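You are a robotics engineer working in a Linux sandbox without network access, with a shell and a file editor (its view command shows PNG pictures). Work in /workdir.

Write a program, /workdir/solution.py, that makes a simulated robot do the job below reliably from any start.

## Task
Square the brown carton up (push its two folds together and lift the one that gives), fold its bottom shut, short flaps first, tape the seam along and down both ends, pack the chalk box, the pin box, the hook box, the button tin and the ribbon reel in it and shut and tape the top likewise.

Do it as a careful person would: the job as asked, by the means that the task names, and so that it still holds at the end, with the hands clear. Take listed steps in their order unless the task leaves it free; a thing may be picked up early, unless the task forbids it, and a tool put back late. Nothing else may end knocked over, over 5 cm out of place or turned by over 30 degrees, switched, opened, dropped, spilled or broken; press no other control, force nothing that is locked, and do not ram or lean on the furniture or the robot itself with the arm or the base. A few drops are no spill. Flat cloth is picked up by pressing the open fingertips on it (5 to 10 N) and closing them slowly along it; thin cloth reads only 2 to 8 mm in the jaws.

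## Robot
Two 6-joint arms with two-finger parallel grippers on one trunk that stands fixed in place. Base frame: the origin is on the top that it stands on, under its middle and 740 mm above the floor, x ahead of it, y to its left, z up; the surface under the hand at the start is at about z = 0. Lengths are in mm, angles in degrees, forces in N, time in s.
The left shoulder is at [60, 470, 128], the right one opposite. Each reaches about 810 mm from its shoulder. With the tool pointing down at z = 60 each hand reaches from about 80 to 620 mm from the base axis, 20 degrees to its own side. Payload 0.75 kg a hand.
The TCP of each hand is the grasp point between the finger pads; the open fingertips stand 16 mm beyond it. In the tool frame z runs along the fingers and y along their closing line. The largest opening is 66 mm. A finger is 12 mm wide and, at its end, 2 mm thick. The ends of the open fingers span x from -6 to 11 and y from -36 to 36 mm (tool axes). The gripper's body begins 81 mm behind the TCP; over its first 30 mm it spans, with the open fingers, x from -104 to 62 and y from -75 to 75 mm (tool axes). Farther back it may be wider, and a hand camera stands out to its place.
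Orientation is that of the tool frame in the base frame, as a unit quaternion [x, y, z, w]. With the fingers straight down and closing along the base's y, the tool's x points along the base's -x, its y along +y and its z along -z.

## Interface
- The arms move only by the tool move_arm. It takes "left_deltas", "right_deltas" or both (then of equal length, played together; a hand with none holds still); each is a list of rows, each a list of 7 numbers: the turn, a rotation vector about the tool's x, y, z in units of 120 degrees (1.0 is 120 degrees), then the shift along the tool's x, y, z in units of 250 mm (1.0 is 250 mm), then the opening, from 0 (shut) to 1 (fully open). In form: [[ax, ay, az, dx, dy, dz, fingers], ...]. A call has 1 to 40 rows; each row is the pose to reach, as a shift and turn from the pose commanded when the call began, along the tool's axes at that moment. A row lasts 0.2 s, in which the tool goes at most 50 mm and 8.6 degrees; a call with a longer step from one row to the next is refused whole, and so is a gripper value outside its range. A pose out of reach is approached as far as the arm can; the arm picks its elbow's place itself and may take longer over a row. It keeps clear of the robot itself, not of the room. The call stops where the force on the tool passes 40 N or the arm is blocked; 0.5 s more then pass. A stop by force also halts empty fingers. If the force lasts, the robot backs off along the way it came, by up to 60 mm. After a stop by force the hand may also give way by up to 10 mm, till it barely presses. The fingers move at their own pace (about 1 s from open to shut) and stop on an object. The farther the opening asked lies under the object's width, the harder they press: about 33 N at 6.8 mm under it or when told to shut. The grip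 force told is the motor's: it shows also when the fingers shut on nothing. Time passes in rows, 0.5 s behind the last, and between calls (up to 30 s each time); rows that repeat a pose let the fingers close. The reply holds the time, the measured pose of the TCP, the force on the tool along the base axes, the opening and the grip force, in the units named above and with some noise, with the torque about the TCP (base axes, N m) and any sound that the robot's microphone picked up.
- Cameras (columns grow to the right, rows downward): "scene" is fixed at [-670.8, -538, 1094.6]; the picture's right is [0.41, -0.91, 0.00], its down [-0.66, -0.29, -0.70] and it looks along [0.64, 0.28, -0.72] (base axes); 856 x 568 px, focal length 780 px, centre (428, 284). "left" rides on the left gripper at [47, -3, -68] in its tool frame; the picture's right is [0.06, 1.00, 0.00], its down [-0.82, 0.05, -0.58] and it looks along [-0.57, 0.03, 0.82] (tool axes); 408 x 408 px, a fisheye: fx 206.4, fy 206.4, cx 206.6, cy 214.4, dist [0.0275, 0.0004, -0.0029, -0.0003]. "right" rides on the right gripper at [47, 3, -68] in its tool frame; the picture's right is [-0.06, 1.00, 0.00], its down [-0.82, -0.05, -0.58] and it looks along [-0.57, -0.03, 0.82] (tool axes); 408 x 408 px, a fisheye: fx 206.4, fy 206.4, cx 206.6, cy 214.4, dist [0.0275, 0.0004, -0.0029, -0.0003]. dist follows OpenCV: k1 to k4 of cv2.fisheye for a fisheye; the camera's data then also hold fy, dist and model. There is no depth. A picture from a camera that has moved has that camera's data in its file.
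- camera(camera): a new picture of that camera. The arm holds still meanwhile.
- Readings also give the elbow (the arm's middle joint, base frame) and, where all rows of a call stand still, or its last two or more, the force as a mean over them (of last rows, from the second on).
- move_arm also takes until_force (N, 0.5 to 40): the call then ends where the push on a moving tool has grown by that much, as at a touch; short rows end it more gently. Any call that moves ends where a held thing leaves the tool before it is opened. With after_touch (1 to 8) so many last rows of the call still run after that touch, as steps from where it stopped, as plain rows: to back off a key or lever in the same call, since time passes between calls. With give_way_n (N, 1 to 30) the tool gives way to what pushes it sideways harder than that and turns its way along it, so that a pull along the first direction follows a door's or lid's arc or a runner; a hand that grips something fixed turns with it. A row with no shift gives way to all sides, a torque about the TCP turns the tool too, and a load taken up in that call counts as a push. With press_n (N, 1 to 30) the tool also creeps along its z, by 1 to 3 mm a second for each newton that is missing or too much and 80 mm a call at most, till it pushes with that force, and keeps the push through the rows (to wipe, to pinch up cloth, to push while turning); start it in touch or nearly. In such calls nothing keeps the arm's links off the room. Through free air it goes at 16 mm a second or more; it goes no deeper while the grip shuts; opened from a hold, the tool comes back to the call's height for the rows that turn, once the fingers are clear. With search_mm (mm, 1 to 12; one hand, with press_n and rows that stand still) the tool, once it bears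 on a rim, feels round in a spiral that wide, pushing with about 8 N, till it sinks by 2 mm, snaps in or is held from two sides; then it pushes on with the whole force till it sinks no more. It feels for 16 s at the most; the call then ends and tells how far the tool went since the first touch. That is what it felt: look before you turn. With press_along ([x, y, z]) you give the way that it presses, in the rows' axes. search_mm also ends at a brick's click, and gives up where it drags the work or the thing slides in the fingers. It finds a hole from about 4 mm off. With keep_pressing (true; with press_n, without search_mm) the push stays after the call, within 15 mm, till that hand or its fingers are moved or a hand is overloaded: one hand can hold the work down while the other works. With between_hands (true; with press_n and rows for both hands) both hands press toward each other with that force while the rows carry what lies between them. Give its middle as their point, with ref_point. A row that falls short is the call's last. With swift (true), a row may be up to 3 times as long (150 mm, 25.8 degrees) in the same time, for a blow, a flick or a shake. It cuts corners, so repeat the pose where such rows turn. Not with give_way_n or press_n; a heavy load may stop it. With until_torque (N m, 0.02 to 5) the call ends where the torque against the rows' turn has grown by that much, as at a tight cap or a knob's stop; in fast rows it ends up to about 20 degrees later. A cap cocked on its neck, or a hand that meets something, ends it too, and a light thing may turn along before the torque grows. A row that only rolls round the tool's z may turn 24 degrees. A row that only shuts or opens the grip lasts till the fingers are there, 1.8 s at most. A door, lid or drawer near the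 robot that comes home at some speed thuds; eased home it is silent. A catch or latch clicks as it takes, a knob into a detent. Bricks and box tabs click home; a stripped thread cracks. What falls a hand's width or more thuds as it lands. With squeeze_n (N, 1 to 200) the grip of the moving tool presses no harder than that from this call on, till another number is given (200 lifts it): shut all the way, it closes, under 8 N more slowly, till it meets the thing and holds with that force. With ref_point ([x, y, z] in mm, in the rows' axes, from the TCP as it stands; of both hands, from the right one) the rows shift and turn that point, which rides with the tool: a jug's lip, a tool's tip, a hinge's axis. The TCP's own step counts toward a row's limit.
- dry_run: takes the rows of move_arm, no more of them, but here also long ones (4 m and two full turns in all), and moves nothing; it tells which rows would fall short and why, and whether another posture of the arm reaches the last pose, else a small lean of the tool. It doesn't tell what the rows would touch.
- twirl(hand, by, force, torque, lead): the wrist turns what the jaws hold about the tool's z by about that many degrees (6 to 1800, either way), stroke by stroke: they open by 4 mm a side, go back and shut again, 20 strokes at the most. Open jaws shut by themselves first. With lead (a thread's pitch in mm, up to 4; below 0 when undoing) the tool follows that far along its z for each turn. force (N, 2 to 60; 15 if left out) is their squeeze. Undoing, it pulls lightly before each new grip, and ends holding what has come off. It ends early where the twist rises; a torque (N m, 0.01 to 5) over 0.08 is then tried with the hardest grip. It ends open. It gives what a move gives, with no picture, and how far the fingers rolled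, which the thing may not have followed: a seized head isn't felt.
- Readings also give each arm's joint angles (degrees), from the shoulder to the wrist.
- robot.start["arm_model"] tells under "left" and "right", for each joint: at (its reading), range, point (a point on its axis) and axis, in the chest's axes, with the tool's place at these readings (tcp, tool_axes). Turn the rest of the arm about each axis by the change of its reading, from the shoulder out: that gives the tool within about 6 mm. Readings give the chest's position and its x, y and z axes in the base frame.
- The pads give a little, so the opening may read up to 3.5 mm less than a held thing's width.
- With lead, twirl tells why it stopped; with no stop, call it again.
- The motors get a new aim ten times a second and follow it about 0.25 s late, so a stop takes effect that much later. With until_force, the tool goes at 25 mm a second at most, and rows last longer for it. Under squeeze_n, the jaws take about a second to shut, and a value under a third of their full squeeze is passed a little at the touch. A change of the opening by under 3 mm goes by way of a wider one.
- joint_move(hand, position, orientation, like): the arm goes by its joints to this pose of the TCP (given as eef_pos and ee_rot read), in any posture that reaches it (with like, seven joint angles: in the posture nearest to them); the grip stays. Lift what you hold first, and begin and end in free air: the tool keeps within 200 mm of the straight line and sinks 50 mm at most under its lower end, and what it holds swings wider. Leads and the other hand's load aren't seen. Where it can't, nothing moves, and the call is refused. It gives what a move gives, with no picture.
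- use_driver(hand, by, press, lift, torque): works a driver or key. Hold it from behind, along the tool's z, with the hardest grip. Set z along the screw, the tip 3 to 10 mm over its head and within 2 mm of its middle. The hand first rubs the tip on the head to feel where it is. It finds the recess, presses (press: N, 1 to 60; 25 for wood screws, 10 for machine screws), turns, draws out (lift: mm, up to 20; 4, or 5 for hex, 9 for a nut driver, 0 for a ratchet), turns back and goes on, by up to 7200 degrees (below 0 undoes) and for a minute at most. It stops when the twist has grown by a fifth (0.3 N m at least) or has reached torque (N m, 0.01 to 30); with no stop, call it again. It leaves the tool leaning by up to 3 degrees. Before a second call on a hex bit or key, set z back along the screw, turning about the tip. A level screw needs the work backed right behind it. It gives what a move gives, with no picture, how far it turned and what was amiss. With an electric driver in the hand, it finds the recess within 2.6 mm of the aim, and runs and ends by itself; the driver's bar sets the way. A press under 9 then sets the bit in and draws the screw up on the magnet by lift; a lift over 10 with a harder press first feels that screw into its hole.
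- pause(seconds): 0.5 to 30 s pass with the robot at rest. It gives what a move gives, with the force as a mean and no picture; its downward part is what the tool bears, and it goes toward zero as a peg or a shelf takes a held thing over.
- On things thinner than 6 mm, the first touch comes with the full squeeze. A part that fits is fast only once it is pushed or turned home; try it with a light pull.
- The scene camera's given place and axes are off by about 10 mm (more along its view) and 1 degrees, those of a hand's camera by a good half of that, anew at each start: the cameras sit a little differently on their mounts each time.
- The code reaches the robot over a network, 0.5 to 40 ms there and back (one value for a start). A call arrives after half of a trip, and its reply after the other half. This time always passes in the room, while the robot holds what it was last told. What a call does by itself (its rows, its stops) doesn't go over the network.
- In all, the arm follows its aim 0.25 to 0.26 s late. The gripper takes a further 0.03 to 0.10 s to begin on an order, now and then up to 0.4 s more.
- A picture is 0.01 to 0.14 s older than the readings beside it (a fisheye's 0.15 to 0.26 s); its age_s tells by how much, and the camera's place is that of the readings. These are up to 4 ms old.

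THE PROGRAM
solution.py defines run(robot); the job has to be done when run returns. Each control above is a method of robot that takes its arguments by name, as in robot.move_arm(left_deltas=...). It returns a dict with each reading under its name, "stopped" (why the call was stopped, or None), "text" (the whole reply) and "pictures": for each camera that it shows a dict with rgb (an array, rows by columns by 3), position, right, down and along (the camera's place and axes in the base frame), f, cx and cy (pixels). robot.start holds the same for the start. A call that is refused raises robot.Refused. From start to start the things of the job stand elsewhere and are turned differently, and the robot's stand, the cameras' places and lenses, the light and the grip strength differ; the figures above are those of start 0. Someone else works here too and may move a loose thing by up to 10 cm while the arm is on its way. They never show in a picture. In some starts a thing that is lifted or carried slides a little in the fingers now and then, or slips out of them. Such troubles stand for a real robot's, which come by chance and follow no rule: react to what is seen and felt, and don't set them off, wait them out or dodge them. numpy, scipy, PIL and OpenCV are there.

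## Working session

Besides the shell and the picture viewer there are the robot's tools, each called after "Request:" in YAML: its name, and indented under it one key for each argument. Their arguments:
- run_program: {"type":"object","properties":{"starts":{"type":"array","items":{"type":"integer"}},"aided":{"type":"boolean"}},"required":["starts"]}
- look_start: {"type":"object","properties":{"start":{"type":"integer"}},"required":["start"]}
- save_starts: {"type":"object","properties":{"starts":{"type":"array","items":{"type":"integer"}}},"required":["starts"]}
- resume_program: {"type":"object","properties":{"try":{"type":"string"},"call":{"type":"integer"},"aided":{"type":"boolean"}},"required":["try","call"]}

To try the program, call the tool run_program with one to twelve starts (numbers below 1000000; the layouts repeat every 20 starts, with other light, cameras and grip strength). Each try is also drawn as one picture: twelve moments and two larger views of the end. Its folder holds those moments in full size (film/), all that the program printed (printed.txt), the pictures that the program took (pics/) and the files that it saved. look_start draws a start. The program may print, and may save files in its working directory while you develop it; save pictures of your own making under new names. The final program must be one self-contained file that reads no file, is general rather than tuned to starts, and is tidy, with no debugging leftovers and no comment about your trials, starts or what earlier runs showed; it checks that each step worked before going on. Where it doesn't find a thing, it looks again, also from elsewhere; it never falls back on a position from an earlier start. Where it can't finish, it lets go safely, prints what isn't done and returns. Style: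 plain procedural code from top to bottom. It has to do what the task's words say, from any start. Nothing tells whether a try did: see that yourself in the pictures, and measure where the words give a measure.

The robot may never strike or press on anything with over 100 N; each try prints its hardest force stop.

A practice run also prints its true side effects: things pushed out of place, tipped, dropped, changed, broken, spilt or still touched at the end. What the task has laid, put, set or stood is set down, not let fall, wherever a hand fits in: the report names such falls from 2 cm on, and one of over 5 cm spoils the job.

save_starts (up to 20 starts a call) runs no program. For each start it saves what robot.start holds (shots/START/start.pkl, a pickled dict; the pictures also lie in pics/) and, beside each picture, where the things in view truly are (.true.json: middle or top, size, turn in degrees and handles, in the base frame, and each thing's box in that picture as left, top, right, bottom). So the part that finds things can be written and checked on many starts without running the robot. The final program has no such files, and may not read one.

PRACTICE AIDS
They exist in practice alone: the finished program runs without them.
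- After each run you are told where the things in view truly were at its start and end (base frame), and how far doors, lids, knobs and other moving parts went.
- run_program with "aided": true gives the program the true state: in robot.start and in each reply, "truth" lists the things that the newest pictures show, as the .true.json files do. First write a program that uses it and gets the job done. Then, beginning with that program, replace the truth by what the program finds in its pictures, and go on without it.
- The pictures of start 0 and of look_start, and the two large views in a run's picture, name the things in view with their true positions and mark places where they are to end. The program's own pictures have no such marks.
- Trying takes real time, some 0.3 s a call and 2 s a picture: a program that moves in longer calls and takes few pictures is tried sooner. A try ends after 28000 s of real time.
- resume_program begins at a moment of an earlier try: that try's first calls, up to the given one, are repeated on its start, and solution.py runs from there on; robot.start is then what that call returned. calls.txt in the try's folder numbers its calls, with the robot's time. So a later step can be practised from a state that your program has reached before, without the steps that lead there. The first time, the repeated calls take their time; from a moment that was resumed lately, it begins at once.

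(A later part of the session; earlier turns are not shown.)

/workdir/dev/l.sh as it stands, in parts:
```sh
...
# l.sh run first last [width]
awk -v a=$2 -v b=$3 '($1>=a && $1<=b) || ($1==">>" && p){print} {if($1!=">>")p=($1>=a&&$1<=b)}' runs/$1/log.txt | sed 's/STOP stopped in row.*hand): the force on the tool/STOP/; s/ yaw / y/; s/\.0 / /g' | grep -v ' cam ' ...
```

Request:
run_program:
  starts: [101,103,104,105,106,107,108,110,112,115,117,119]
  aided: true

```text
start 101: the program ran to its end; ended at 1514 s after 827 calls; force stops 1, the hardest at 44 N; side effects: none; picture: runs/067_start101/film.png
truly, at the start (base frame, mm): chalk box middle [370.0, -11.0, 26.0], turned 166.0 degrees; brown carton inside top [103.0, -241.0, 79.0], turned -78.0 degrees; pin box middle [211.0, 118.0, 23.0], turned 173.0 degrees; hook box middle [309.0, 100.0, 25.0], turned 169.0 degrees; button tin middle [187.0, 23.0, 26.0], turned 170.0 degrees; ribbon reel middle [277.0, 4.0, 26.0], turned 160.0 degrees; carton leaflet middle [473.0, -330.0, 133.0], turned -87.0 degrees; brown carton back top flap middle [255.0, -363.0, 11.0], turned to 0.0 degrees (shut 90.0, open 0.0); purple shorts middle [464.0, 284.0, 22.0]; brown carton back wall middle [173.0, -380.0, 11.0], turned to 178.0 degrees (shut 90.0, open 0.0); red tape gun middle [178.0, -641.0, 29.0], turned -10.0 degrees; brown carton back bottom flap middle [91.0, -397.0, 11.0], turned to 0.0 degrees (shut 90.0, open 0.0); brown carton front top flap middle [224.0, -216.0, 2.0], turned to 0.0 degrees (shut 90.0, open 0.0); brown carton left top flap middle [213.0, -182.0, 8.0], turned to 0.0 degrees (shut 90.0, open 0.0); brown carton left wall middle [135.0, -199.0, 8.0], turned to 2.0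 degrees (shut 90.0, open 0.0); orange t-shirt middle [644.0, -693.0, 29.0]
truly, at the end (base frame, mm): brown carton middle [181.0, -174.0, 47.0], turned -5.0 degrees; brown carton back top flap middle [165.0, -289.0, 93.0], turned to 90.0 degrees (shut 90.0, open 0.0); brown carton back wall middle [162.0, -327.0, 47.0], turned to 87.9 degrees (shut 90.0, open 0.0); brown carton left top flap middle [98.0, -245.0, 89.0], turned to 90.9 degrees (shut 90.0, open 0.0); brown carton right top flap middle [245.0, -255.0, 88.0], turned to 91.1 degrees (shut 90.0, open 0.0); brown carton front top flap middle [178.0, -212.0, 93.0], turned to 90.3 degrees (shut 90.0, open 0.0); brown carton left wall middle [60.0, -241.0, 47.0], turned to 92.1 degrees (shut 90.0, open 0.0); brown carton right wall middle [283.0, -260.0, 47.0], turned to 92.1 degrees (shut 90.0, open 0.0); trimmings board middle [284.0, 56.0, 6.0], turned 165.0 degrees; purple shorts middle [464.0, 284.0, 22.0]; carton leaflet middle [473.0, -330.0, 133.0], turned -87.0 degrees; red tape gun middle [187.0, -658.0, 29.0], turned -10.0 degrees; green t-shirt middle [633.0, 4.0, 29.0]
truly, parts that move: brown carton back top flap turns from 90 (shut) to 0 (open) degrees: 0 at the start, -106 to 90.4 on the way, 90 at the end; brown carton back wall turns from 90 (shut) to 0 (open) degrees: 178 at the start, 45 to 178 on the way, 87.9 at the end; brown carton back bottom flap turns from 90 (shut) to 0 (open) degrees: 0 at the start, -59.4 to 90.4 on the way, 90 at the end; brown carton front top flap turns from 90 (shut) to 0 (open) degrees: 0 at the start, -102.4 to 90.4 on the way, 90.3 at the end; brown carton left top flap turns from 90 (shut) to 0 (open) degrees: 0 at the start, 0 to 150.1 on the way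, 90.9 at the end; brown carton left wall turns from 90 (shut) to 0 (open) degrees: 2 at the start, 2 to 135 on the way, 92.1 at the end; brown carton left bottom flap turns from 90 (shut) to 0 (open) degrees: 0 at the start, -8 to 149.9 on the way, 89.7 at the end; brown carton front bottom flap turns from 90 (shut) to 0 (open) degrees: 0 at the start, -70.8 to 90.6 on the way, 90 at the end

start 103: the program ran to its end; ended at 957 s after 469 calls; force stops 0; side effects: pk goods was pushed out of place; picture: runs/067_start103/film.png
truly, at the start (base frame, mm): chalk box middle [256.0, 81.0, 26.0], turned -102.0 degrees; brown carton inside top [78.0, -288.0, 79.0], turned -83.0 degrees; pin box middle [133.0, -83.0, 23.0], turned -95.0 degrees; hook box middle [148.0, 16.0, 25.0], turned -99.0 degrees; button tin middle [229.0, -103.0, 26.0], turned -98.0 degrees; ribbon reel middle [245.0, -12.0, 26.0], turned -108.0 degrees; carton leaflet middle [456.0, -359.0, 133.0], turned -93.0 degrees; brown carton back top flap middle [219.0, -422.0, 11.0], turned to 0.0 degrees (shut 90.0, open 0.0); purple shorts middle [464.0, 284.0, 22.0]; brown carton front top flap middle [201.0, -273.0, 2.0], turned to 0.0 degrees (shut 90.0, open 0.0); thread stand base middle [525.0, -345.0, 638.0], turned -90.0 degrees; brown carton back wall middle [135.0, -432.0, 11.0], turned to 178.0 degrees (shut 90.0, open 0.0); brown carton left top flap middle [193.0, -238.0, 8.0], turned to 0.0 degrees (shut 90.0, open 0.0); red tape gun middle [144.0, -651.0, 29.0], turned 13.0 degrees; brown carton left wall middle [113.0, -248.0, 8.0], turned to 2.0 degrees (shut 90.0, open 0.0); brown carton back bottom flap middle [52.0, -442.0, 11.0], turned to 0.0 degrees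 (shut 90.0, open 0.0)
truly, at the end (base frame, mm): brown carton middle [187.0, 71.0, 122.0], turned -166.0 degrees; brown carton inside top [206.0, -4.0, 161.0], turned -166.0 degrees; pin box middle [115.0, 206.0, 23.0], turned -94.0 degrees; hook box middle [129.0, 305.0, 25.0], turned -98.0 degrees; button tin middle [211.0, 186.0, 26.0], turned -98.0 degrees; ribbon reel middle [226.0, 277.0, 26.0], turned -108.0 degrees; brown carton front bottom flap middle [196.0, 34.0, 167.0], turned to 90.5 degrees (shut 90.0, open 0.0); brown carton right bottom flap middle [135.0, -21.0, 162.0], turned to 92.6 degrees (shut 90.0, open 0.0); brown carton right wall middle [98.0, -31.0, 122.0], turned to 90.5 degrees (shut 90.0, open 0.0); brown carton back bottom flap middle [217.0, -41.0, 168.0], turned to 89.1 degrees (shut 90.0, open 0.0); brown carton left bottom flap middle [278.0, 14.0, 162.0], turned to 92.0 degrees (shut 90.0, open 0.0); brown carton front top flap middle [187.0, 70.0, 38.0], turned to 1.4 degrees (shut 90.0, open 0.0); brown carton right top flap middle [98.0, -31.0, 42.0], turned to 0.0 degrees (shut 90.0, open 0.0); brown carton back wall middle [227.0, -78.0, 122.0], turned to 89.5 degrees (shut 90.0, open 0.0); brown carton left wall middle [315.0, 24.0, 122.0], turned to 90.5 degrees (shut 90.0, open 0.0); brown carton back top flap middle [227.0, -79.0, 38.0], turned to -1.4 degrees (shut 90.0, open 0.0)
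truly, parts that move: brown carton back top flap turns from 90 (shut) to 0 (open) degrees: 0 at the start, -4.5 to 2.3 on the way, -1.4 at the end; brown carton front top flap turns from 90 (shut) to 0 (open) degrees: 0 at the start, -9.6 to 4.4 on the way, 1.4 at the end; brown carton back wall turns from 90 (shut) to 0 (open) degrees: 178 at the start, 45 to 178 on the way, 89.5 at the end; brown carton left top flap turns from 90 (shut) to 0 (open) degrees: 0 at the start, 0 to 0 on the way, 0 at the end; brown carton left wall turns from 90 (shut) to 0 (open) degrees: 2 at the start, 2 to 135 on the way, 90.5 at the end; brown carton back bottom flap turns from 90 (shut) to 0 (open) degrees: 0 at the start, -66.6 to 90.7 on the way, 89.1 at the end; brown carton left bottom flap turns from 90 (shut) to 0 (open) degrees: 0 at the start, 0 to 150.1 on the way, 92 at the end; brown carton front bottom flap turns from 90 (shut) to 0 (open) degrees: 0 at the start, -65 to 90.9 on the way, 90.5 at the end

start 104: the program ran to its end; ended at 1451 s after 768 calls; force stops 1, the hardest at 40 N; side effects: none; picture: runs/067_start104/film.png
truly, at the start (base frame, mm): chalk box middle [166.0, 21.0, 26.0], turned 76.0 degrees; pin box middle [294.0, 182.0, 23.0], turned 84.0 degrees; hook box middle [277.0, 83.0, 25.0], turned 80.0 degrees; button tin middle [198.0, 204.0, 26.0], turned 80.0 degrees; ribbon reel middle [181.0, 114.0, 26.0], turned 70.0 degrees; carton leaflet middle [481.0, -365.0, 133.0], turned -86.0 degrees; brown carton back top flap middle [293.0, -446.0, 11.0], turned to 0.0 degrees (shut 90.0, open 0.0); brown carton right top flap middle [294.0, -481.0, 4.0], turned to -0.0 degrees (shut 90.0, open 0.0); brown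 carton front top flap middle [271.0, -298.0, 2.0], turned to 0.0 degrees (shut 90.0, open 0.0); brown carton back wall middle [210.0, -458.0, 11.0], turned to 178.0 degrees (shut 90.0, open 0.0); purple shorts middle [465.0, 284.0, 22.0]; brown carton left top flap middle [262.0, -264.0, 8.0], turned to 0.0 degrees (shut 90.0, open 0.0); brown carton left wall middle [183.0, -275.0, 8.0], turned to 2.0 degrees (shut 90.0, open 0.0); brown carton back bottom flap middle [127.0, -471.0, 11.0], turned to 0.0 degrees (shut 90.0, open 0.0); brown carton right bottom flap middle [136.0, -505.0, 4.0], turned to -0.0 degrees (shut 90.0, open 0.0); brown carton front bottom flap middle [105.0, -322.0, 2.0], turned to 0.0 degrees (shut 90.0, open 0.0)
truly, at the end (base frame, mm): brown carton middle [186.0, -174.0, 47.0], turned -5.0 degrees; brown carton back top flap middle [174.0, -289.0, 93.0], turned to 90.1 degrees (shut 90.0, open 0.0); brown carton back wall middle [171.0, -327.0, 47.0], turned to 89.5 degrees (shut 90.0, open 0.0); brown carton left top flap middle [105.0, -245.0, 88.0], turned to 91.6 degrees (shut 90.0, open 0.0); brown carton right top flap middle [252.0, -257.0, 88.0], turned to 92.1 degrees (shut 90.0, open 0.0); brown carton front top flap middle [182.0, -213.0, 93.0], turned to 90.4 degrees (shut 90.0, open 0.0); brown carton left wall middle [67.0, -241.0, 47.0], turned to 90.5 degrees (shut 90.0, open 0.0); trimmings board middle [223.0, 104.0, 6.0], turned 82.0 degrees; carton leaflet middle [481.0, -365.0, 133.0], turned -86.0 degrees; purple shorts middle [465.0, 284.0, 22.0]; red tape gun middle [157.0, -672.0, 29.0], turned -20.0 degrees
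truly, parts that move: brown carton back top flap turns from 90 (shut) to 0 (open) degrees: 0 at the start, -104.1 to 90.5 on the way, 90.1 at the end; brown carton right top flap turns from 90 (shut) to 0 (open) degrees: -0 at the start, -0 to 149.2 on the way, 92.1 at the end; brown carton front top flap turns from 90 (shut) to 0 (open) degrees: 0 at the start, -103.3 to 90.5 on the way, 90.4 at the end; brown carton back wall turns from 90 (shut) to 0 (open) degrees: 178 at the start, 45 to 178 on the way, 89.5 at the end; brown carton left top flap turns from 90 (shut) to 0 (open) degrees: 0 at the start, 0 to 149.4 on the way, 91.6 at the end; brown carton left wall turns from 90 (shut) to 0 (open) degrees: 2 at the start, 2 to 135 on the way, 90.5 at the end; brown carton back bottom flap turns from 90 (shut) to 0 (open) degrees: 0 at the start, -56.8 to 90.6 on the way, 90 at the end; brown carton right bottom flap turns from 90 (shut) to 0 (open) degrees: -0 at the start, -0 to 150.2 on the way, 89.8 at the end

start 105: the program ran to its end; ended at 1148 s after 426 calls; force stops 1, the hardest at 40 N; side effects: pk goods was pushed out of place; carton left bottom is still touched; picture: runs/067_start105/film.png
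truly, at the start (base frame, mm): chalk box middle [364.0, -40.0, 26.0], turned 179.0 degrees; brown carton inside top [83.0, -274.0, 79.0], turned -66.0 degrees; pin box middle [180.0, 50.0, 23.0], turned -174.0 degrees; hook box middle [280.0, 55.0, 25.0], turned -178.0 degrees; button tin middle [178.0, -48.0, 26.0], turned -178.0 degrees; ribbon reel middle [270.0, -46.0, 26.0], turned 172.0 degrees; brown carton back top flap middle [257.0, -361.0, 11.0], turned to 0.0 degrees (shut 90.0, open 0.0); brown carton back wall middle [180.0, -395.0, 11.0], turned to 178.0 degrees (shut 90.0, open 0.0); carton leaflet middle [475.0, -335.0, 133.0], turned -94.0 degrees; brown carton front top flap middle [196.0, -224.0, 2.0], turned to 0.0 degrees (shut 90.0, open 0.0); brown carton back bottom flap middle [104.0, -429.0, 11.0], turned to 0.0 degrees (shut 90.0, open 0.0); purple shorts middle [464.0, 284.0, 22.0]; brown carton left top flap middle [178.0, -194.0, 8.0], turned to 0.0 degrees (shut 90.0, open 0.0); brown carton left wall middle [105.0, -226.0, 8.0], turned to 2.0 degrees (shut 90.0, open 0.0); brown carton front bottom flap middle [43.0, -292.0, 2.0], turned to 0.0 degrees (shut 90.0, open 0.0); brown carton left bottom flap middle [32.0, -259.0, 8.0], turned to 0.0 degrees (shut 90.0, open 0.0)
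truly, at the end (base frame, mm): brown carton middle [158.0, 54.0, 70.0], turned 15.0 degrees; chalk box middle [209.0, 202.0, 26.0], turned 165.0 degrees; pin box middle [50.0, 333.0, 23.0], turned 173.0 degrees; hook box middle [145.0, 330.0, 25.0], turned -178.0 degrees; button tin middle [26.0, 237.0, 26.0], turned 169.0 degrees; ribbon reel middle [116.0, 218.0, 26.0], turned 159.0 degrees; brown carton back top flap middle [211.0, -93.0, 148.0], turned to 0.6 degrees (shut 90.0, open 0.0); brown carton front top flap middle [172.0, 55.0, 153.0], turned to -0.2 degrees (shut 90.0, open 0.0); brown carton left top flap middle [84.0, -48.0, 166.0], turned to 0.0 degrees (shut 90.0, open 0.0); brown carton right top flap middle [297.0, 9.0, 127.0], turned to 0.1 degrees (shut 90.0, open 0.0); brown carton back wall middle [196.0, -95.0, 65.0], turned to 90.1 degrees (shut 90.0, open 0.0); brown carton left wall middle [70.0, -49.0, 87.0], turned to 89.9 degrees (shut 90.0, open 0.0); thread stand base middle [525.0, -345.0, 638.0], turned -90.0 degrees; brown carton back bottom flap middle [178.0, -58.0, 20.0], turned to 88.2 degrees (shut 90.0, open 0.0); brown carton left bottom flap middle [99.0, -40.0, 39.0], turned to 89.7 degrees (shut 90.0, open 0.0); brown carton right wall middle [283.0, 8.0, 48.0], turned to 89.9 degrees (shut 90.0, open 0.0)
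truly, parts that move: brown carton back top flap turns from 90 (shut) to 0 (open) degrees: 0 at the start, 0 to 4.4 on the way, 0.6 at the end; brown carton back wall turns from 90 (shut) to 0 (open) degrees: 178 at the start, 45 to 178 on the way, 90.1 at the end; brown carton front top flap turns from 90 (shut) to 0 (open) degrees: 0 at the start, -4.2 to 1.5 on the way, -0.2 at the end; brown carton back bottom flap turns from 90 (shut) to 0 (open) degrees: 0 at the start, -58.6 to 90.7 on the way, 88.2 at the end; brown carton left top flap turns from 90 (shut) to 0 (open) degrees: 0 at the start, 0 to 0 on the way, 0 at the end; brown carton left wall turns from 90 (shut) to 0 (open) degrees: 2 at the start, 2 to 135 on the way, 89.9 at the end; brown carton front bottom flap turns from 90 (shut) to 0 (open) degrees: 0 at the start, -68.3 to 90.8 on the way, 89.5 at the end; brown carton left bottom flap turns from 90 (shut) to 0 (open) degrees: 0 at the start, 0 to 148.6 on the way, 89.7 at the end

start 106: the program ran to its end; ended at 1180 s after 651 calls; force stops 0; side effects: pk goods was pushed out of place; picture: runs/067_start106/film.png
truly, at the start (base frame, mm): chalk box middle [122.0, -69.0, 26.0], turned 81.0 degrees; brown carton inside top [48.0, -261.0, 79.0], turned -104.0 degrees; pin box middle [236.0, 101.0, 23.0], turned 88.0 degrees; hook box middle [227.0, 2.0, 25.0], turned 84.0 degrees; button tin middle [139.0, 116.0, 26.0], turned 85.0 degrees; ribbon reel middle [128.0, 25.0, 26.0], turned 75.0 degrees; purple shorts middle [414.0, 334.0, 22.0]; carton leaflet middle [417.0, -362.0, 133.0], turned -90.0 degrees; thread stand base middle [475.0, -295.0, 638.0], turned -90.0 degrees; brown carton left top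 flap middle [173.0, -256.0, 8.0], turned to 0.0 degrees (shut 90.0, open 0.0); brown carton front top flap middle [168.0, -291.0, 2.0], turned to 0.0 degrees (shut 90.0, open 0.0); brown carton back top flap middle [131.0, -437.0, 11.0], turned to 0.0 degrees (shut 90.0, open 0.0); brown carton left wall middle [95.0, -237.0, 8.0], turned to 2.0 degrees (shut 90.0, open 0.0); brown carton back wall middle [50.0, -416.0, 11.0], turned to 178.0 degrees (shut 90.0, open 0.0); brown carton left bottom flap middle [18.0, -217.0, 8.0], turned to 0.0 degrees (shut 90.0, open 0.0)
truly, at the end (base frame, mm): brown carton middle [178.0, 64.0, 47.0], turned 12.0 degrees; chalk box middle [199.0, -35.0, 18.0], turned -77.0 degrees; pin box middle [265.0, 347.0, 23.0], turned 89.0 degrees; hook box middle [201.0, -38.0, 44.0], turned -78.0 degrees; button tin middle [186.0, 22.0, 18.0], turned -14.0 degrees; ribbon reel middle [156.0, 270.0, 26.0], turned 74.0 degrees; brown carton front top flap middle [171.0, 95.0, 114.0], turned to -56.8 degrees (shut 90.0, open 0.0); trimmings board middle [208.0, 264.0, 6.0], turned 85.0 degrees; carton leaflet middle [417.0, -362.0, 133.0], turned -90.0 degrees; brown carton right top flap middle [303.0, 12.0, 127.0], turned to 0.0 degrees (shut 90.0, open 0.0); purple shorts middle [414.0, 334.0, 22.0]; brown carton left top flap middle [84.0, -35.0, 127.0], turned to 0.0 degrees (shut 90.0, open 0.0); brown carton front bottom flap middle [186.0, 26.0, 2.0], turned to 90.4 degrees (shut 90.0, open 0.0); brown carton right wall middle [303.0, 12.0, 47.0], turned to 90.4 degrees (shut 90.0, open 0.0); brown carton back top flap middle [216.0, -119.0, 113.0], turned to -58.5 degrees (shut 90.0, open 0.0); brown carton right bottom flap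 middle [265.0, 4.0, 7.0], turned to 91.4 degrees (shut 90.0, open 0.0)
truly, parts that move: brown carton left top flap turns from 90 (shut) to 0 (open) degrees: 0 at the start, 0 to 0 on the way, 0 at the end; brown carton front top flap turns from 90 (shut) to 0 (open) degrees: 0 at the start, -102.7 to 3.5 on the way, -56.8 at the end; brown carton back top flap turns from 90 (shut) to 0 (open) degrees: 0 at the start, -105.6 to 2.7 on the way, -58.5 at the end; brown carton left wall turns from 90 (shut) to 0 (open) degrees: 2 at the start, 2 to 135 on the way, 90.4 at the end; brown carton back wall turns from 90 (shut) to 0 (open) degrees: 178 at the start, 45 to 178 on the way, 89.6 at the end; brown carton left bottom flap turns from 90 (shut) to 0 (open) degrees: 0 at the start, 0 to 151.1 on the way, 91.2 at the end; brown carton front bottom flap turns from 90 (shut) to 0 (open) degrees: 0 at the start, -66.8 to 90.6 on the way, 90.4 at the end; brown carton back bottom flap turns from 90 (shut) to 0 (open) degrees: 0 at the start, -68.1 to 90.5 on the way, 90 at the end

start 107: the program ran to its end; ended at 1301 s after 681 calls; force stops 1, the hardest at 40 N; side effects: none; picture: runs/067_start107/film.png
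truly, at the start (base frame, mm): brown carton middle [68.0, -226.0, 2.0], turned -111.0 degrees; chalk box middle [256.0, 164.0, 26.0], turned -105.0 degrees; brown carton inside top [31.0, -212.0, 79.0], turned -111.0 degrees; pin box middle [125.0, 6.0, 23.0], turned -98.0 degrees; hook box middle [144.0, 104.0, 25.0], turned -102.0 degrees; button tin middle [220.0, -18.0, 26.0], turned -101.0 degrees; ribbon reel middle [240.0, 72.0, 26.0], turned -111.0 degrees; carton leaflet middle [402.0, -312.0, 133.0], turned -85.0 degrees; purple shorts middle [414.0, 334.0, 22.0]; brown carton back top flap middle [94.0, -395.0, 11.0], turned to 0.0 degrees (shut 90.0, open 0.0); brown carton front top flap middle [147.0, -255.0, 2.0], turned to 0.0 degrees (shut 90.0, open 0.0); brown carton left top flap middle [156.0, -221.0, 8.0], turned to 0.0 degrees (shut 90.0, open 0.0); brown carton back wall middle [16.0, -366.0, 11.0], turned to 178.0 degrees (shut 90.0, open 0.0); brown carton left wall middle [81.0, -193.0, 8.0], turned to 2.0 degrees (shut 90.0, open 0.0); red tape gun middle [93.0, -637.0, 29.0], turned 3.0 degrees; brown carton back bottom flap middle [-63.0, -336.0, 11.0], turned to 0.0 degrees (shut 90.0, open 0.0)
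truly, at the end (base frame, mm): brown carton middle [188.0, -171.0, 47.0], turned -4.0 degrees; brown carton back top flap middle [175.0, -286.0, 93.0], turned to 90.2 degrees (shut 90.0, open 0.0); brown carton back wall middle [172.0, -324.0, 47.0], turned to 88.5 degrees (shut 90.0, open 0.0); brown carton left top flap middle [107.0, -243.0, 88.0], turned to 91.9 degrees (shut 90.0, open 0.0); brown carton right top flap middle [254.0, -252.0, 86.0], turned to 94.2 degrees (shut 90.0, open 0.0); brown carton front top flap middle [185.0, -209.0, 93.0], turned to 90.5 degrees (shut 90.0, open 0.0); brown carton left wall middle [69.0, -239.0, 47.0], turned to 91.5 degrees (shut 90.0, open 0.0); trimmings board middle [193.0, 84.0, 6.0], turned -100.0 degrees; red tape gun middle [100.0, -638.0, 29.0], turned 3.0 degrees; carton leaflet middle [449.0, -490.0, 133.0], turned -66.0 degrees; purple shorts middle [414.0, 334.0, 22.0]; green t-shirt middle [583.0, 54.0, 29.0]
truly, parts that move: brown carton back top flap turns from 90 (shut) to 0 (open) degrees: 0 at the start, -108.2 to 90.4 on the way, 90.2 at the end; brown carton front top flap turns from 90 (shut) to 0 (open) degrees: 0 at the start, -105.5 to 90.6 on the way, 90.5 at the end; brown carton left top flap turns from 90 (shut) to 0 (open) degrees: 0 at the start, 0 to 149.5 on the way, 91.9 at the end; brown carton back wall turns from 90 (shut) to 0 (open) degrees: 178 at the start, 45 to 178 on the way, 88.5 at the end; brown carton left wall turns from 90 (shut) to 0 (open) degrees: 2 at the start, 2 to 135 on the way, 91.5 at the end; brown carton back bottom flap turns from 90 (shut) to 0 (open) degrees: 0 at the start, -67.5 to 90.5 on the way, 90 at the end; brown carton left bottom flap turns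 from 90 (shut) to 0 (open) degrees: 0 at the start, 0 to 149.6 on the way, 89.8 at the end; brown carton front bottom flap turns from 90 (shut) to 0 (open) degrees: 0 at the start, -67.4 to 90.7 on the way, 90 at the end

start 108: the program ran to its end; ended at 1472 s after 785 calls; force stops 0; side effects: none; picture: runs/067_start108/film.png
truly, at the start (base frame, mm): brown carton middle [122.0, -228.0, 2.0], turned -78.0 degrees; chalk box middle [219.0, 229.0, 26.0], turned -90.0 degrees; brown carton inside top [83.0, -236.0, 79.0], turned -78.0 degrees; pin box middle [134.0, 42.0, 23.0], turned -83.0 degrees; hook box middle [127.0, 142.0, 25.0], turned -87.0 degrees; button tin middle [232.0, 43.0, 26.0], turned -86.0 degrees; ribbon reel middle [228.0, 135.0, 26.0], turned -96.0 degrees; carton leaflet middle [477.0, -279.0, 133.0], turned -109.0 degrees; trimmings board middle [178.0, 134.0, 6.0], turned -86.0 degrees; brown carton back top flap middle [234.0, -358.0, 11.0], turned to 0.0 degrees (shut 90.0, open 0.0); brown carton left top flap middle [193.0, -177.0, 8.0], turned to 0.0 degrees (shut 90.0, open 0.0); brown carton front top flap middle [204.0, -211.0, 2.0], turned to 0.0 degrees (shut 90.0, open 0.0); brown carton back wall middle [152.0, -375.0, 11.0], turned to 178.0 degrees (shut 90.0, open 0.0); brown carton left wall middle [114.0, -194.0, 8.0], turned to 2.0 degrees (shut 90.0, open 0.0); brown carton back bottom flap middle [70.0, -392.0, 11.0], turned to 0.0 degrees (shut 90.0, open 0.0); brown carton left bottom flap middle [36.0, -210.0, 8.0], turned to 0.0 degrees (shut 90.0, open 0.0)
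truly, at the end (base frame, mm): brown carton middle [177.0, -178.0, 47.0], turned -6.0 degrees; brown carton back top flap middle [162.0, -292.0, 93.0], turned to 90.1 degrees (shut 90.0, open 0.0); brown carton back wall middle [158.0, -330.0, 47.0], turned to 88.7 degrees (shut 90.0, open 0.0); brown carton left top flap middle [94.0, -248.0, 88.0], turned to 91.3 degrees (shut 90.0, open 0.0); brown carton right top flap middle [241.0, -260.0, 87.0], turned to 92.6 degrees (shut 90.0, open 0.0); brown carton front top flap middle [173.0, -216.0, 93.0], turned to 90.4 degrees (shut 90.0, open 0.0); brown carton left wall middle [56.0, -243.0, 47.0], turned to 91.3 degrees (shut 90.0, open 0.0); brown carton right wall middle [279.0, -265.0, 47.0], turned to 91.3 degrees (shut 90.0, open 0.0); trimmings board middle [178.0, 139.0, 6.0], turned -86.0 degrees; red tape gun middle [142.0, -645.0, 29.0], turned 1.0 degrees; carton leaflet middle [477.0, -279.0, 133.0], turned -109.0 degrees; purple shorts middle [465.0, 334.0, 22.0]
truly, parts that move: brown carton back top flap turns from 90 (shut) to 0 (open) degrees: 0 at the start, -104.8 to 90.5 on the way, 90.1 at the end; brown carton left top flap turns from 90 (shut) to 0 (open) degrees: 0 at the start, 0 to 150.2 on the way, 91.3 at the end; brown carton front top flap turns from 90 (shut) to 0 (open) degrees: 0 at the start, -106.1 to 90.5 on the way, 90.4 at the end; brown carton back wall turns from 90 (shut) to 0 (open) degrees: 178 at the start, 45 to 178 on the way, 88.7 at the end; brown carton left wall turns from 90 (shut) to 0 (open) degrees: 2 at the start, 2 to 135 on the way, 91.3 at the end; brown carton back bottom flap turns from 90 (shut) to 0 (open) degrees: 0 at the start, -64.2 to 90.5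 on the way, 90 at the end; brown carton left bottom flap turns from 90 (shut) to 0 (open) degrees: 0 at the start, 0 to 151 on the way, 89.8 at the end; brown carton front bottom flap turns from 90 (shut) to 0 (open) degrees: 0 at the start, -68.4 to 90.5 on the way, 90 at the end

start 110: the program ran to its end; ended at 1317 s after 717 calls; force stops 0; side effects: none; picture: runs/067_start110/film.png
truly, at the start (base frame, mm): brown carton middle [204.0, -327.0, 2.0], turned -112.0 degrees; chalk box middle [300.0, -51.0, 26.0], turned 168.0 degrees; brown carton inside top [167.0, -312.0, 79.0], turned -112.0 degrees; pin box middle [137.0, 73.0, 23.0], turned 175.0 degrees; hook box middle [235.0, 58.0, 25.0], turned 171.0 degrees; button tin middle [116.0, -23.0, 26.0], turned 171.0 degrees; ribbon reel middle [206.0, -39.0, 26.0], turned 161.0 degrees; trimmings board middle [216.0, 10.0, 6.0], turned 171.0 degrees; carton leaflet middle [475.0, -375.0, 133.0], turned -85.0 degrees; brown carton back top flap middle [225.0, -497.0, 11.0], turned to 0.0 degrees (shut 90.0, open 0.0); brown carton front top flap middle [281.0, -358.0, 2.0], turned to 0.0 degrees (shut 90.0, open 0.0); brown carton left top flap middle [291.0, -324.0, 8.0], turned to 0.0 degrees (shut 90.0, open 0.0); brown carton back wall middle [147.0, -466.0, 11.0], turned to 178.0 degrees (shut 90.0, open 0.0); brown carton left wall middle [217.0, -294.0, 8.0], turned to 2.0 degrees (shut 90.0, open 0.0); brown carton right wall middle [134.0, -499.0, 4.0], turned to 2.0 degrees (shut 90.0, open 0.0); brown carton back bottom flap middle [70.0, -435.0, 11.0], turned to 0.0 degrees (shut 90.0, open 0.0)
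truly, at the end (base frame, mm): brown carton middle [189.0, -177.0, 47.0], turned -5.0 degrees; brown carton back top flap middle [174.0, -292.0, 93.0], turned to 90.1 degrees (shut 90.0, open 0.0); brown carton back wall middle [170.0, -330.0, 47.0], turned to 88.3 degrees (shut 90.0, open 0.0); brown carton left top flap middle [106.0, -248.0, 88.0], turned to 91.4 degrees (shut 90.0, open 0.0); brown carton right top flap middle [253.0, -259.0, 87.0], turned to 93.6 degrees (shut 90.0, open 0.0); brown carton front top flap middle [185.0, -215.0, 93.0], turned to 90.4 degrees (shut 90.0, open 0.0); brown carton left wall middle [68.0, -244.0, 47.0], turned to 91.7 degrees (shut 90.0, open 0.0); brown carton right wall middle [291.0, -264.0, 47.0], turned to 91.7 degrees (shut 90.0, open 0.0); trimmings board middle [217.0, 13.0, 6.0], turned 173.0 degrees; carton leaflet middle [475.0, -375.0, 133.0], turned -85.0 degrees; red tape gun middle [155.0, -685.0, 29.0], turned 21.0 degrees; purple shorts middle [465.0, 284.0, 22.0]; green t-shirt middle [633.0, 4.0, 29.0]
truly, parts that move: brown carton back top flap turns from 90 (shut) to 0 (open) degrees: 0 at the start, -102.1 to 90.4 on the way, 90.1 at the end; brown carton front top flap turns from 90 (shut) to 0 (open) degrees: 0 at the start, -108 to 90.5 on the way, 90.4 at the end; brown carton left top flap turns from 90 (shut) to 0 (open) degrees: 0 at the start, 0 to 150.1 on the way, 91.4 at the end; brown carton back wall turns from 90 (shut) to 0 (open) degrees: 178 at the start, 45 to 178 on the way, 88.3 at the end; brown carton left wall turns from 90 (shut) to 0 (open) degrees: 2 at the start, 2 to 135 on the way, 91.7 at the end; brown carton right wall turns from 90 (shut) to 0 (open) degrees: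 2 at the start, 2 to 135 on the way, 91.7 at the end; brown carton back bottom flap turns from 90 (shut) to 0 (open) degrees: 0 at the start, -61.5 to 90.5 on the way, 90 at the end; brown carton left bottom flap turns from 90 (shut) to 0 (open) degrees: 0 at the start, 0 to 148.5 on the way, 89.7 at the end

start 112: the program ran to its end; ended at 766 s after 222 calls; force stops 0; side effects: pk goods was pushed out of place; picture: runs/067_start112/film.png
truly, at the start (base frame, mm): brown carton middle [135.0, -227.0, 2.0], turned -98.0 degrees; chalk box middle [272.0, 204.0, 26.0], turned -102.0 degrees; brown carton inside top [96.0, -221.0, 79.0], turned -98.0 degrees; pin box middle [150.0, 39.0, 23.0], turned -95.0 degrees; hook box middle [164.0, 138.0, 25.0], turned -99.0 degrees; button tin middle [246.0, 20.0, 26.0], turned -98.0 degrees; ribbon reel middle [261.0, 110.0, 26.0], turned -108.0 degrees; carton leaflet middle [484.0, -352.0, 133.0], turned -79.0 degrees; trimmings board middle [212.0, 119.0, 6.0], turned -98.0 degrees; brown carton left top flap middle [219.0, -203.0, 8.0], turned to 0.0 degrees (shut 90.0, open 0.0); brown carton back top flap middle [196.0, -387.0, 11.0], turned to 0.0 degrees (shut 90.0, open 0.0); brown carton front top flap middle [218.0, -239.0, 2.0], turned to 0.0 degrees (shut 90.0, open 0.0); brown carton left wall middle [140.0, -192.0, 8.0], turned to 2.0 degrees (shut 90.0, open 0.0); brown carton back wall middle [113.0, -375.0, 11.0], turned to 178.0 degrees (shut 90.0, open 0.0); brown carton left bottom flap middle [61.0, -180.0, 8.0], turned to 0.0 degrees (shut 90.0, open 0.0); brown carton front bottom flap middle [52.0, -214.0, 2.0], turned to 0.0 degrees (shut 90.0, open 0.0)
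truly, at the end (base frame, mm): brown carton middle [101.0, -163.0, 2.0], turned -124.0 degrees; chalk box middle [233.0, 382.0, 26.0], turned -101.0 degrees; brown carton inside top [68.0, -141.0, 79.0], turned -124.0 degrees; pin box middle [113.0, 215.0, 23.0], turned -94.0 degrees; hook box middle [126.0, 315.0, 25.0], turned -98.0 degrees; button tin middle [210.0, 197.0, 26.0], turned -97.0 degrees; ribbon reel middle [223.0, 288.0, 26.0], turned -107.0 degrees; brown carton back wall middle [75.0, -201.0, 148.0], turned to 108.0 degrees (shut 90.0, open 0.0); brown carton back top flap middle [145.0, -248.0, 148.0], turned to 0.5 degrees (shut 90.0, open 0.0); brown carton back bottom flap middle [6.0, -155.0, 148.0], turned to 0.0 degrees (shut 90.0, open 0.0); brown carton right wall middle [26.0, -275.0, 75.0], turned to 72.0 degrees (shut 90.0, open 0.0); brown carton right top flap middle [92.0, -320.0, 74.0], turned to -0.1 degrees (shut 90.0, open 0.0); brown carton right bottom flap middle [-40.0, -231.0, 74.0], turned to 0.3 degrees (shut 90.0, open 0.0); brown carton left wall middle [150.0, -89.0, 76.0], turned to 72.0 degrees (shut 90.0, open 0.0); brown carton left top flap middle [217.0, -134.0, 76.0], turned to 0.0 degrees (shut 90.0, open 0.0); brown carton left bottom flap middle [84.0, -45.0, 76.0], turned to 0.0 degrees (shut 90.0, open 0.0)
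truly, parts that move: brown carton left top flap turns from 90 (shut) to 0 (open) degrees: 0 at the start, 0 to 0 on the way, 0 at the end; brown carton back top flap turns from 90 (shut) to 0 (open) degrees: 0 at the start, 0 to 0.6 on the way, 0.5 at the end; brown carton front top flap turns from 90 (shut) to 0 (open) degrees: 0 at the start, 0 to 0.1 on the way, 0.1 at the end; brown carton left wall turns from 90 (shut) to 0 (open) degrees: 2 at the start, 2 to 135 on the way, 72 at the end; brown carton back wall turns from 90 (shut) to 0 (open) degrees: 178 at the start, 45 to 178 on the way, 108 at the end; brown carton left bottom flap turns from 90 (shut) to 0 (open) degrees: 0 at the start, 0 to 0 on the way, 0 at the end; brown carton front bottom flap turns from 90 (shut) to 0 (open) degrees: 0 at the start, 0 to 0.4 on the way, 0.4 at the end; brown carton back bottom flap turns from 90 (shut) to 0 (open) degrees: 0 at the start, 0 to 0 on the way, 0 at the end

start 115: the program ran to its end; ended at 1401 s after 738 calls; force stops 0; side effects: none; picture: runs/067_start115/film.png
truly, at the start (base frame, mm): chalk box middle [115.0, -52.0, 26.0], turned 87.0 degrees; brown carton inside top [22.0, -232.0, 79.0], turned -99.0 degrees; pin box middle [212.0, 129.0, 23.0], turned 94.0 degrees; hook box middle [212.0, 29.0, 25.0], turned 90.0 degrees; button tin middle [114.0, 134.0, 26.0], turned 90.0 degrees; ribbon reel middle [112.0, 42.0, 26.0], turned 80.0 degrees; purple shorts middle [414.0, 334.0, 22.0]; carton leaflet middle [436.0, -271.0, 133.0], turned -81.0 degrees; brown carton back top flap middle [120.0, -400.0, 11.0], turned to 0.0 degrees (shut 90.0, open 0.0); thread stand base middle [475.0, -295.0, 638.0],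 turned -90.0 degrees; brown carton front top flap middle [144.0, -252.0, 2.0], turned to 0.0 degrees (shut 90.0, open 0.0); red tape gun middle [131.0, -652.0, 29.0], turned 21.0 degrees; brown carton back wall middle [37.0, -387.0, 11.0], turned to 178.0 degrees (shut 90.0, open 0.0); brown carton left top flap middle [145.0, -217.0, 8.0], turned to 0.0 degrees (shut 90.0, open 0.0); brown carton left wall middle [67.0, -204.0, 8.0], turned to 2.0 degrees (shut 90.0, open 0.0)
truly, at the end (base frame, mm): brown carton middle [182.0, -176.0, 47.0], turned -4.0 degrees; brown carton back top flap middle [167.0, -290.0, 93.0], turned to 90.0 degrees (shut 90.0, open 0.0); brown carton back wall middle [164.0, -328.0, 47.0], turned to 87.7 degrees (shut 90.0, open 0.0); brown carton left top flap middle [99.0, -248.0, 89.0], turned to 90.7 degrees (shut 90.0, open 0.0); brown carton right top flap middle [247.0, -256.0, 88.0], turned to 91.8 degrees (shut 90.0, open 0.0); brown carton front top flap middle [179.0, -214.0, 93.0], turned to 90.3 degrees (shut 90.0, open 0.0); brown carton left wall middle [62.0, -243.0, 47.0], turned to 92.3 degrees (shut 90.0, open 0.0); brown carton right wall middle [285.0, -261.0, 47.0], turned to 92.3 degrees (shut 90.0, open 0.0); trimmings board middle [164.0, 49.0, 6.0], turned 91.0 degrees; carton leaflet middle [434.0, -291.0, 133.0], turned -77.0 degrees; red tape gun middle [134.0, -653.0, 29.0], turned 21.0 degrees; purple shorts middle [414.0, 334.0, 22.0]; green t-shirt middle [583.0, 54.0, 29.0]
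truly, parts that move: brown carton back top flap turns from 90 (shut) to 0 (open) degrees: 0 at the start, -102.2 to 90.4 on the way, 90 at the end; brown carton front top flap turns from 90 (shut) to 0 (open) degrees: 0 at the start, -103.9 to 90.4 on the way, 90.3 at the end; brown carton back wall turns from 90 (shut) to 0 (open) degrees: 178 at the start, 45 to 178 on the way, 87.7 at the end; brown carton left top flap turns from 90 (shut) to 0 (open) degrees: 0 at the start, 0 to 149.6 on the way, 90.7 at the end; brown carton left wall turns from 90 (shut) to 0 (open) degrees: 2 at the start, 2 to 135 on the way, 92.3 at the end; brown carton left bottom flap turns from 90 (shut) to 0 (open) degrees: 0 at the start, 0 to 152 on the way, 89.8 at the end; brown carton front bottom flap turns from 90 (shut) to 0 (open) degrees: 0 at the start, -69 to 90.4 on the way, 90.1 at the end; brown carton back bottom flap turns from 90 (shut) to 0 (open) degrees: 0 at the start, -64.6 to 90.4 on the way, 90 at the end

start 117: the program ran to its end; ended at 1414 s after 759 calls; force stops 0; side effects: none; picture: runs/067_start117/film.png
truly, at the start (base frame, mm): brown carton middle [128.0, -256.0, 2.0], turned -71.0 degrees; chalk box middle [397.0, -25.0, 26.0], turned -174.0 degrees; brown carton inside top [90.0, -268.0, 79.0], turned -71.0 degrees; pin box middle [203.0, 40.0, 23.0], turned -167.0 degrees; hook box middle [301.0, 57.0, 25.0], turned -171.0 degrees; button tin middle [214.0, -57.0, 26.0], turned -170.0 degrees; ribbon reel middle [305.0, -43.0, 26.0], turned 180.0 degrees; trimmings board middle [298.0, 6.0, 6.0], turned -170.0 degrees; brown carton left top flap middle [192.0, -197.0, 8.0], turned to 0.0 degrees (shut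 90.0, open 0.0); carton leaflet middle [498.0, -362.0, 133.0], turned -87.0 degrees; brown carton front top flap middle [207.0, -229.0, 2.0], turned to 0.0 degrees (shut 90.0, open 0.0); brown carton back top flap middle [255.0, -371.0, 11.0], turned to 0.0 degrees (shut 90.0, open 0.0); brown carton left wall middle [116.0, -222.0, 8.0], turned to 2.0 degrees (shut 90.0, open 0.0); brown carton back wall middle [175.0, -398.0, 11.0], turned to 178.0 degrees (shut 90.0, open 0.0); red tape gun middle [180.0, -632.0, 29.0], turned 7.0 degrees; brown carton back bottom flap middle [96.0, -424.0, 11.0], turned to 0.0 degrees (shut 90.0, open 0.0)
truly, at the end (base frame, mm): brown carton middle [185.0, -173.0, 47.0], turned -5.0 degrees; brown carton back top flap middle [171.0, -288.0, 93.0], turned to 90.2 degrees (shut 90.0, open 0.0); brown carton back wall middle [168.0, -326.0, 47.0], turned to 89.2 degrees (shut 90.0, open 0.0); brown carton left top flap middle [103.0, -243.0, 88.0], turned to 92.2 degrees (shut 90.0, open 0.0); brown carton right top flap middle [250.0, -256.0, 87.0], turned to 93.4 degrees (shut 90.0, open 0.0); brown carton front top flap middle [181.0, -211.0, 93.0], turned to 90.5 degrees (shut 90.0, open 0.0); brown carton left wall middle [65.0, -239.0, 47.0], turned to 90.8 degrees (shut 90.0, open 0.0); brown carton right wall middle [288.0, -260.0, 47.0], turned to 90.8 degrees (shut 90.0, open 0.0); trimmings board middle [297.0, 9.0, 6.0], turned 175.0 degrees; red tape gun middle [180.0, -646.0, 29.0], turned 7.0 degrees; carton leaflet middle [498.0, -362.0, 133.0], turned -87.0 degrees; purple shorts middle [464.0, 284.0, 22.0]; green t-shirt middle [633.0, 4.0, 29.0]
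truly, parts that move: brown carton left top flap turns from 90 (shut) to 0 (open) degrees: 0 at the start, -0.1 to 149.6 on the way, 92.2 at the end; brown carton front top flap turns from 90 (shut) to 0 (open) degrees: 0 at the start, -104.7 to 90.6 on the way, 90.5 at the end; brown carton back top flap turns from 90 (shut) to 0 (open) degrees: 0 at the start, -102.8 to 90.6 on the way, 90.2 at the end; brown carton left wall turns from 90 (shut) to 0 (open) degrees: 2 at the start, 2 to 135 on the way, 90.8 at the end; brown carton back wall turns from 90 (shut) to 0 (open) degrees: 178 at the start, 45 to 178 on the way, 89.2 at the end; brown carton back bottom flap turns from 90 (shut) to 0 (open) degrees: 0 at the start, -63.8 to 90.4 on the way, 90 at the end; brown carton left bottom flap turns from 90 (shut) to 0 (open) degrees: 0 at the start, 0 to 149.3 on the way, 89.7 at the end; brown carton front bottom flap turns from 90 (shut) to 0 (open) degrees: 0 at the start, -66 to 90.5 on the way, 90 at the end

start 119: the program ran to its end; ended at 1082 s after 591 calls; force stops 1, the hardest at 41 N; side effects: pk goods was pushed out of place; picture: runs/067_start119/film.png
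truly, at the start (base frame, mm): brown carton middle [104.0, -299.0, 2.0], turned -91.0 degrees; chalk box middle [184.0, -30.0, 26.0], turned 94.0 degrees; brown carton inside top [64.0, -299.0, 79.0], turned -91.0 degrees; pin box middle [257.0, 161.0, 23.0], turned 101.0 degrees; hook box middle [271.0, 62.0, 25.0], turned 97.0 degrees; button tin middle [159.0, 154.0, 26.0], turned 98.0 degrees; ribbon reel middle [170.0, 63.0, 26.0], turned 88.0 degrees; carton leaflet middle [495.0, -328.0, 133.0], turned -99.0 degrees; brown carton front top flap middle [188.0, -300.0, 2.0], turned to 0.0 degrees (shut 90.0, open 0.0); brown carton left top flap middle [184.0, -265.0, 8.0], turned to 0.0 degrees (shut 90.0, open 0.0); brown carton back top flap middle [186.0, -450.0, 11.0], turned to 0.0 degrees (shut 90.0, open 0.0); purple shorts middle [464.0, 284.0, 22.0]; brown carton left wall middle [104.0, -264.0, 8.0], turned to 2.0 degrees (shut 90.0, open 0.0); brown carton back wall middle [102.0, -449.0, 11.0], turned to 178.0 degrees (shut 90.0, open 0.0); brown carton left bottom flap middle [24.0, -263.0, 8.0], turned to 0.0 degrees (shut 90.0, open 0.0); brown carton front bottom flap middle [20.0, -298.0, 2.0], turned to 0.0 degrees (shut 90.0, open 0.0)
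truly, at the end (base frame, mm): brown carton middle [179.0, 65.0, 47.0], turned 13.0 degrees; chalk box middle [205.0, -40.0, 18.0], turned 103.0 degrees; pin box middle [237.0, 337.0, 23.0], turned 102.0 degrees; hook box middle [203.0, -40.0, 44.0], turned 103.0 degrees; button tin middle [190.0, 22.0, 18.0], turned 100.0 degrees; ribbon reel middle [188.0, 24.0, 46.0], turned -14.0 degrees; brown carton front top flap middle [171.0, 96.0, 114.0], turned to -57.0 degrees (shut 90.0, open 0.0); trimmings board middle [200.0, 243.0, 6.0], turned 98.0 degrees; brown carton right top flap middle [304.0, 16.0, 127.0], turned to -0.0 degrees (shut 90.0, open 0.0); purple shorts middle [464.0, 284.0, 22.0]; brown carton right wall middle [304.0, 16.0, 47.0], turned to 91.0 degrees (shut 90.0, open 0.0); brown carton front bottom flap middle [187.0, 28.0, 2.0], turned to 90.4 degrees (shut 90.0, open 0.0); brown carton right bottom flap middle [266.0, 8.0, 7.0], turned to 91.3 degrees (shut 90.0, open 0.0); brown carton back top flap middle [218.0, -116.0, 114.0], turned to -56.8 degrees (shut 90.0, open 0.0); brown carton left top flap middle [86.0, -36.0, 127.0], turned to 0.0 degrees (shut 90.0, open 0.0); carton leaflet middle [495.0, -328.0, 133.0], turned -99.0 degrees
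truly, parts that move: brown carton front top flap turns from 90 (shut) to 0 (open) degrees: 0 at the start, -103.3 to 6.7 on the way, -57 at the end; brown carton left top flap turns from 90 (shut) to 0 (open) degrees: 0 at the start, 0 to 0 on the way, 0 at the end; brown carton back top flap turns from 90 (shut) to 0 (open) degrees: 0 at the start, -102.7 to 3.2 on the way, -56.8 at the end; brown carton left wall turns from 90 (shut) to 0 (open) degrees: 2 at the start, 2 to 135 on the way, 91 at the end; brown carton back wall turns from 90 (shut) to 0 (open) degrees: 178 at the start, 45 to 178 on the way, 89 at the end; brown carton left bottom flap turns from 90 (shut) to 0 (open) degrees: 0 at the start, 0 to 150.2 on the way, 90.9 at the end; brown carton front bottom flap turns from 90 (shut) to 0 (open) degrees: 0 at the start, -64.1 to 90.6 on the way, 90.4 at the end; brown carton back bottom flap turns from 90 (shut) to 0 (open) degrees: 0 at the start, -57.3 to 90.5 on the way, 90 at the end
```

```bash
cd /workdir; cp -r src dev/src_v6; for d in runs/067_*; do echo "== $d"; grep -h "PRINT\|CRASH\|^>> !" $d/log.txt | sed 's/the commanded pose is now the measured one//; s/stopped in row//; s/approached as far as the arm can//' | cut -c4-200 | head -9; done
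```

```text
== runs/067_start101
!213 fold_short_flaps  2 (right hand): the force on the tool passed its limit at 44 N (the readings are from after the stop);  
PRINT 213 Setback:  2 (right hand): the force on the tool passed its limit at 44 N (the readings are from after the stop); .
PRINT 563 Setback: the ribbon reel is not in the carton.
PRINT 594 Setback: the ribbon reel is not to be seen.
== runs/067_start103
!329 tape_seam  19 (right hand): the held thing left the tool;  heard: thud
PRINT 329 Setback:  19 (right hand): the held thing left the tool; .
PRINT 370 Setback: the tape gun is not to be seen.
PRINT 383 Setback: the tape gun is not to be seen.
PRINT 396 Setback: the tape gun is not to be seen.
PRINT 438 Setback: the tape gun is not to be seen.
PRINT 451 Setback: the tape gun is not to be seen.
PRINT 464 Stopped: the tape gun is not to be seen. Not done: shutting and taping its bottom, packing it, shutting and taping its top, sliding the board back to its place.
== runs/067_start104
!353 turn_over  39 (right hand): the force on the tool passed its limit at 40 N (the readings are from after the stop);  
PRINT 353 Setback:  39 (right hand): the force on the tool passed its limit at 40 N (the readings are from after the stop); .
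!356 withdraw  5 (left hand): the arm was blocked (upper arm on something outside);  the left upper arm leant on something, up to 33 N // hardest press of base, trunk or arm so far: 33 N
!357 withdraw None the left upper arm leant on something, up to 5 N // hardest press of base, trunk or arm so far: 33 N
== runs/067_start105
!295 take_gun/see_grip  1 (right hand): the held thing left the tool;  
PRINT 295 Setback:  1 (right hand): the held thing left the tool; .
!381 turn_over  39 (right hand): the force on the tool passed its limit at 40 N (the readings are from after the stop);  
PRINT 381 Setback:  39 (right hand): the force on the tool passed its limit at 40 N (the readings are from after the stop); .
!384 withdraw  5 (left hand): the arm was blocked (upper arm on something outside);  the left upper arm leant on something, up to 38 N // hardest press of base, trunk or arm so far: 38 N
PRINT 401 Setback: the carton is not to be seen.
PRINT 421 Stopped: the carton is not to be seen. Not done: packing it, shutting and taping its top, sliding the board back to its place.
== runs/067_start106
!313 take_gun None right hand out of reach, : row 2 (row 2: the arm would meet the robot's body; short by 11.0 mm and 0.0 degrees)
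PRINT 313 Setback: a place is out of reach.
PRINT 602 Setback: the hand has not got the ribbon reel.
PRINT 624 Setback: the hand has not got the ribbon reel.
PRINT 646 Stopped: the hand has not got the ribbon reel. Not done: packing it, shutting and taping its top, sliding the board back to its place.
== runs/067_start107
!311 turn_over  39 (left hand): the force on the tool passed its limit at 40 N (the readings are from after the stop);  
PRINT 311 Setback:  39 (left hand): the force on the tool passed its limit at 40 N (the readings are from after the stop); .
== runs/067_start108
!263 take_gun/see_grip  1 (right hand): the held thing left the tool;  
PRINT 263 Setback:  1 (right hand): the held thing left the tool; .
== runs/067_start110
== runs/067_start112
!130 stand_on_top None right hand out of reach, : row 17 (row 17: joint 5 at its end (1 is at the shoulder); short by 15.0 mm and 7.0 degrees)
PRINT 130 Setback: a place is out of reach.
!134 withdraw None right hand out of reach, : row 1 (row 1: joint 5 at its end (1 is at the shoulder); short by 11.0 mm and 0.0 degrees)
PRINT 150 Setback: the carton is not to be seen.
!161 stand_on_top None right hand out of reach, : row 19 (row 19: joint 5 at its end (1 is at the shoulder); short by 10.0 mm and 3.0 degrees)
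PRINT 161 Setback: a place is out of reach.
!165 withdraw None right hand out of reach, : row 1 (row 1: joint 5 at its end (1 is at the shoulder); short by 11.0 mm and 0.0 degrees)
PRINT 181 Setback: the carton is not to be seen.
!190 stand_on_top None right hand out of reach, : row 17 (row 17: joint 5 at its end (1 is at the shoulder); short by 16.0 mm and 7.0 degrees)
== runs/067_start115
== runs/067_start117
== runs/067_start119
!192 fold_short_flaps  2 (right hand): the force on the tool passed its limit at 41 N (the readings are from after the stop);  
PRINT 192 Setback:  2 (right hand): the force on the tool passed its limit at 41 N (the readings are from after the stop); .
PRINT 524 Setback: the ribbon reel is not in the carton.
PRINT 555 Setback: the ribbon reel is not to be seen.
PRINT 586 Stopped: the ribbon reel is not to be seen. Not done: packing it, shutting and taping its top, sliding the board back to its place.
```

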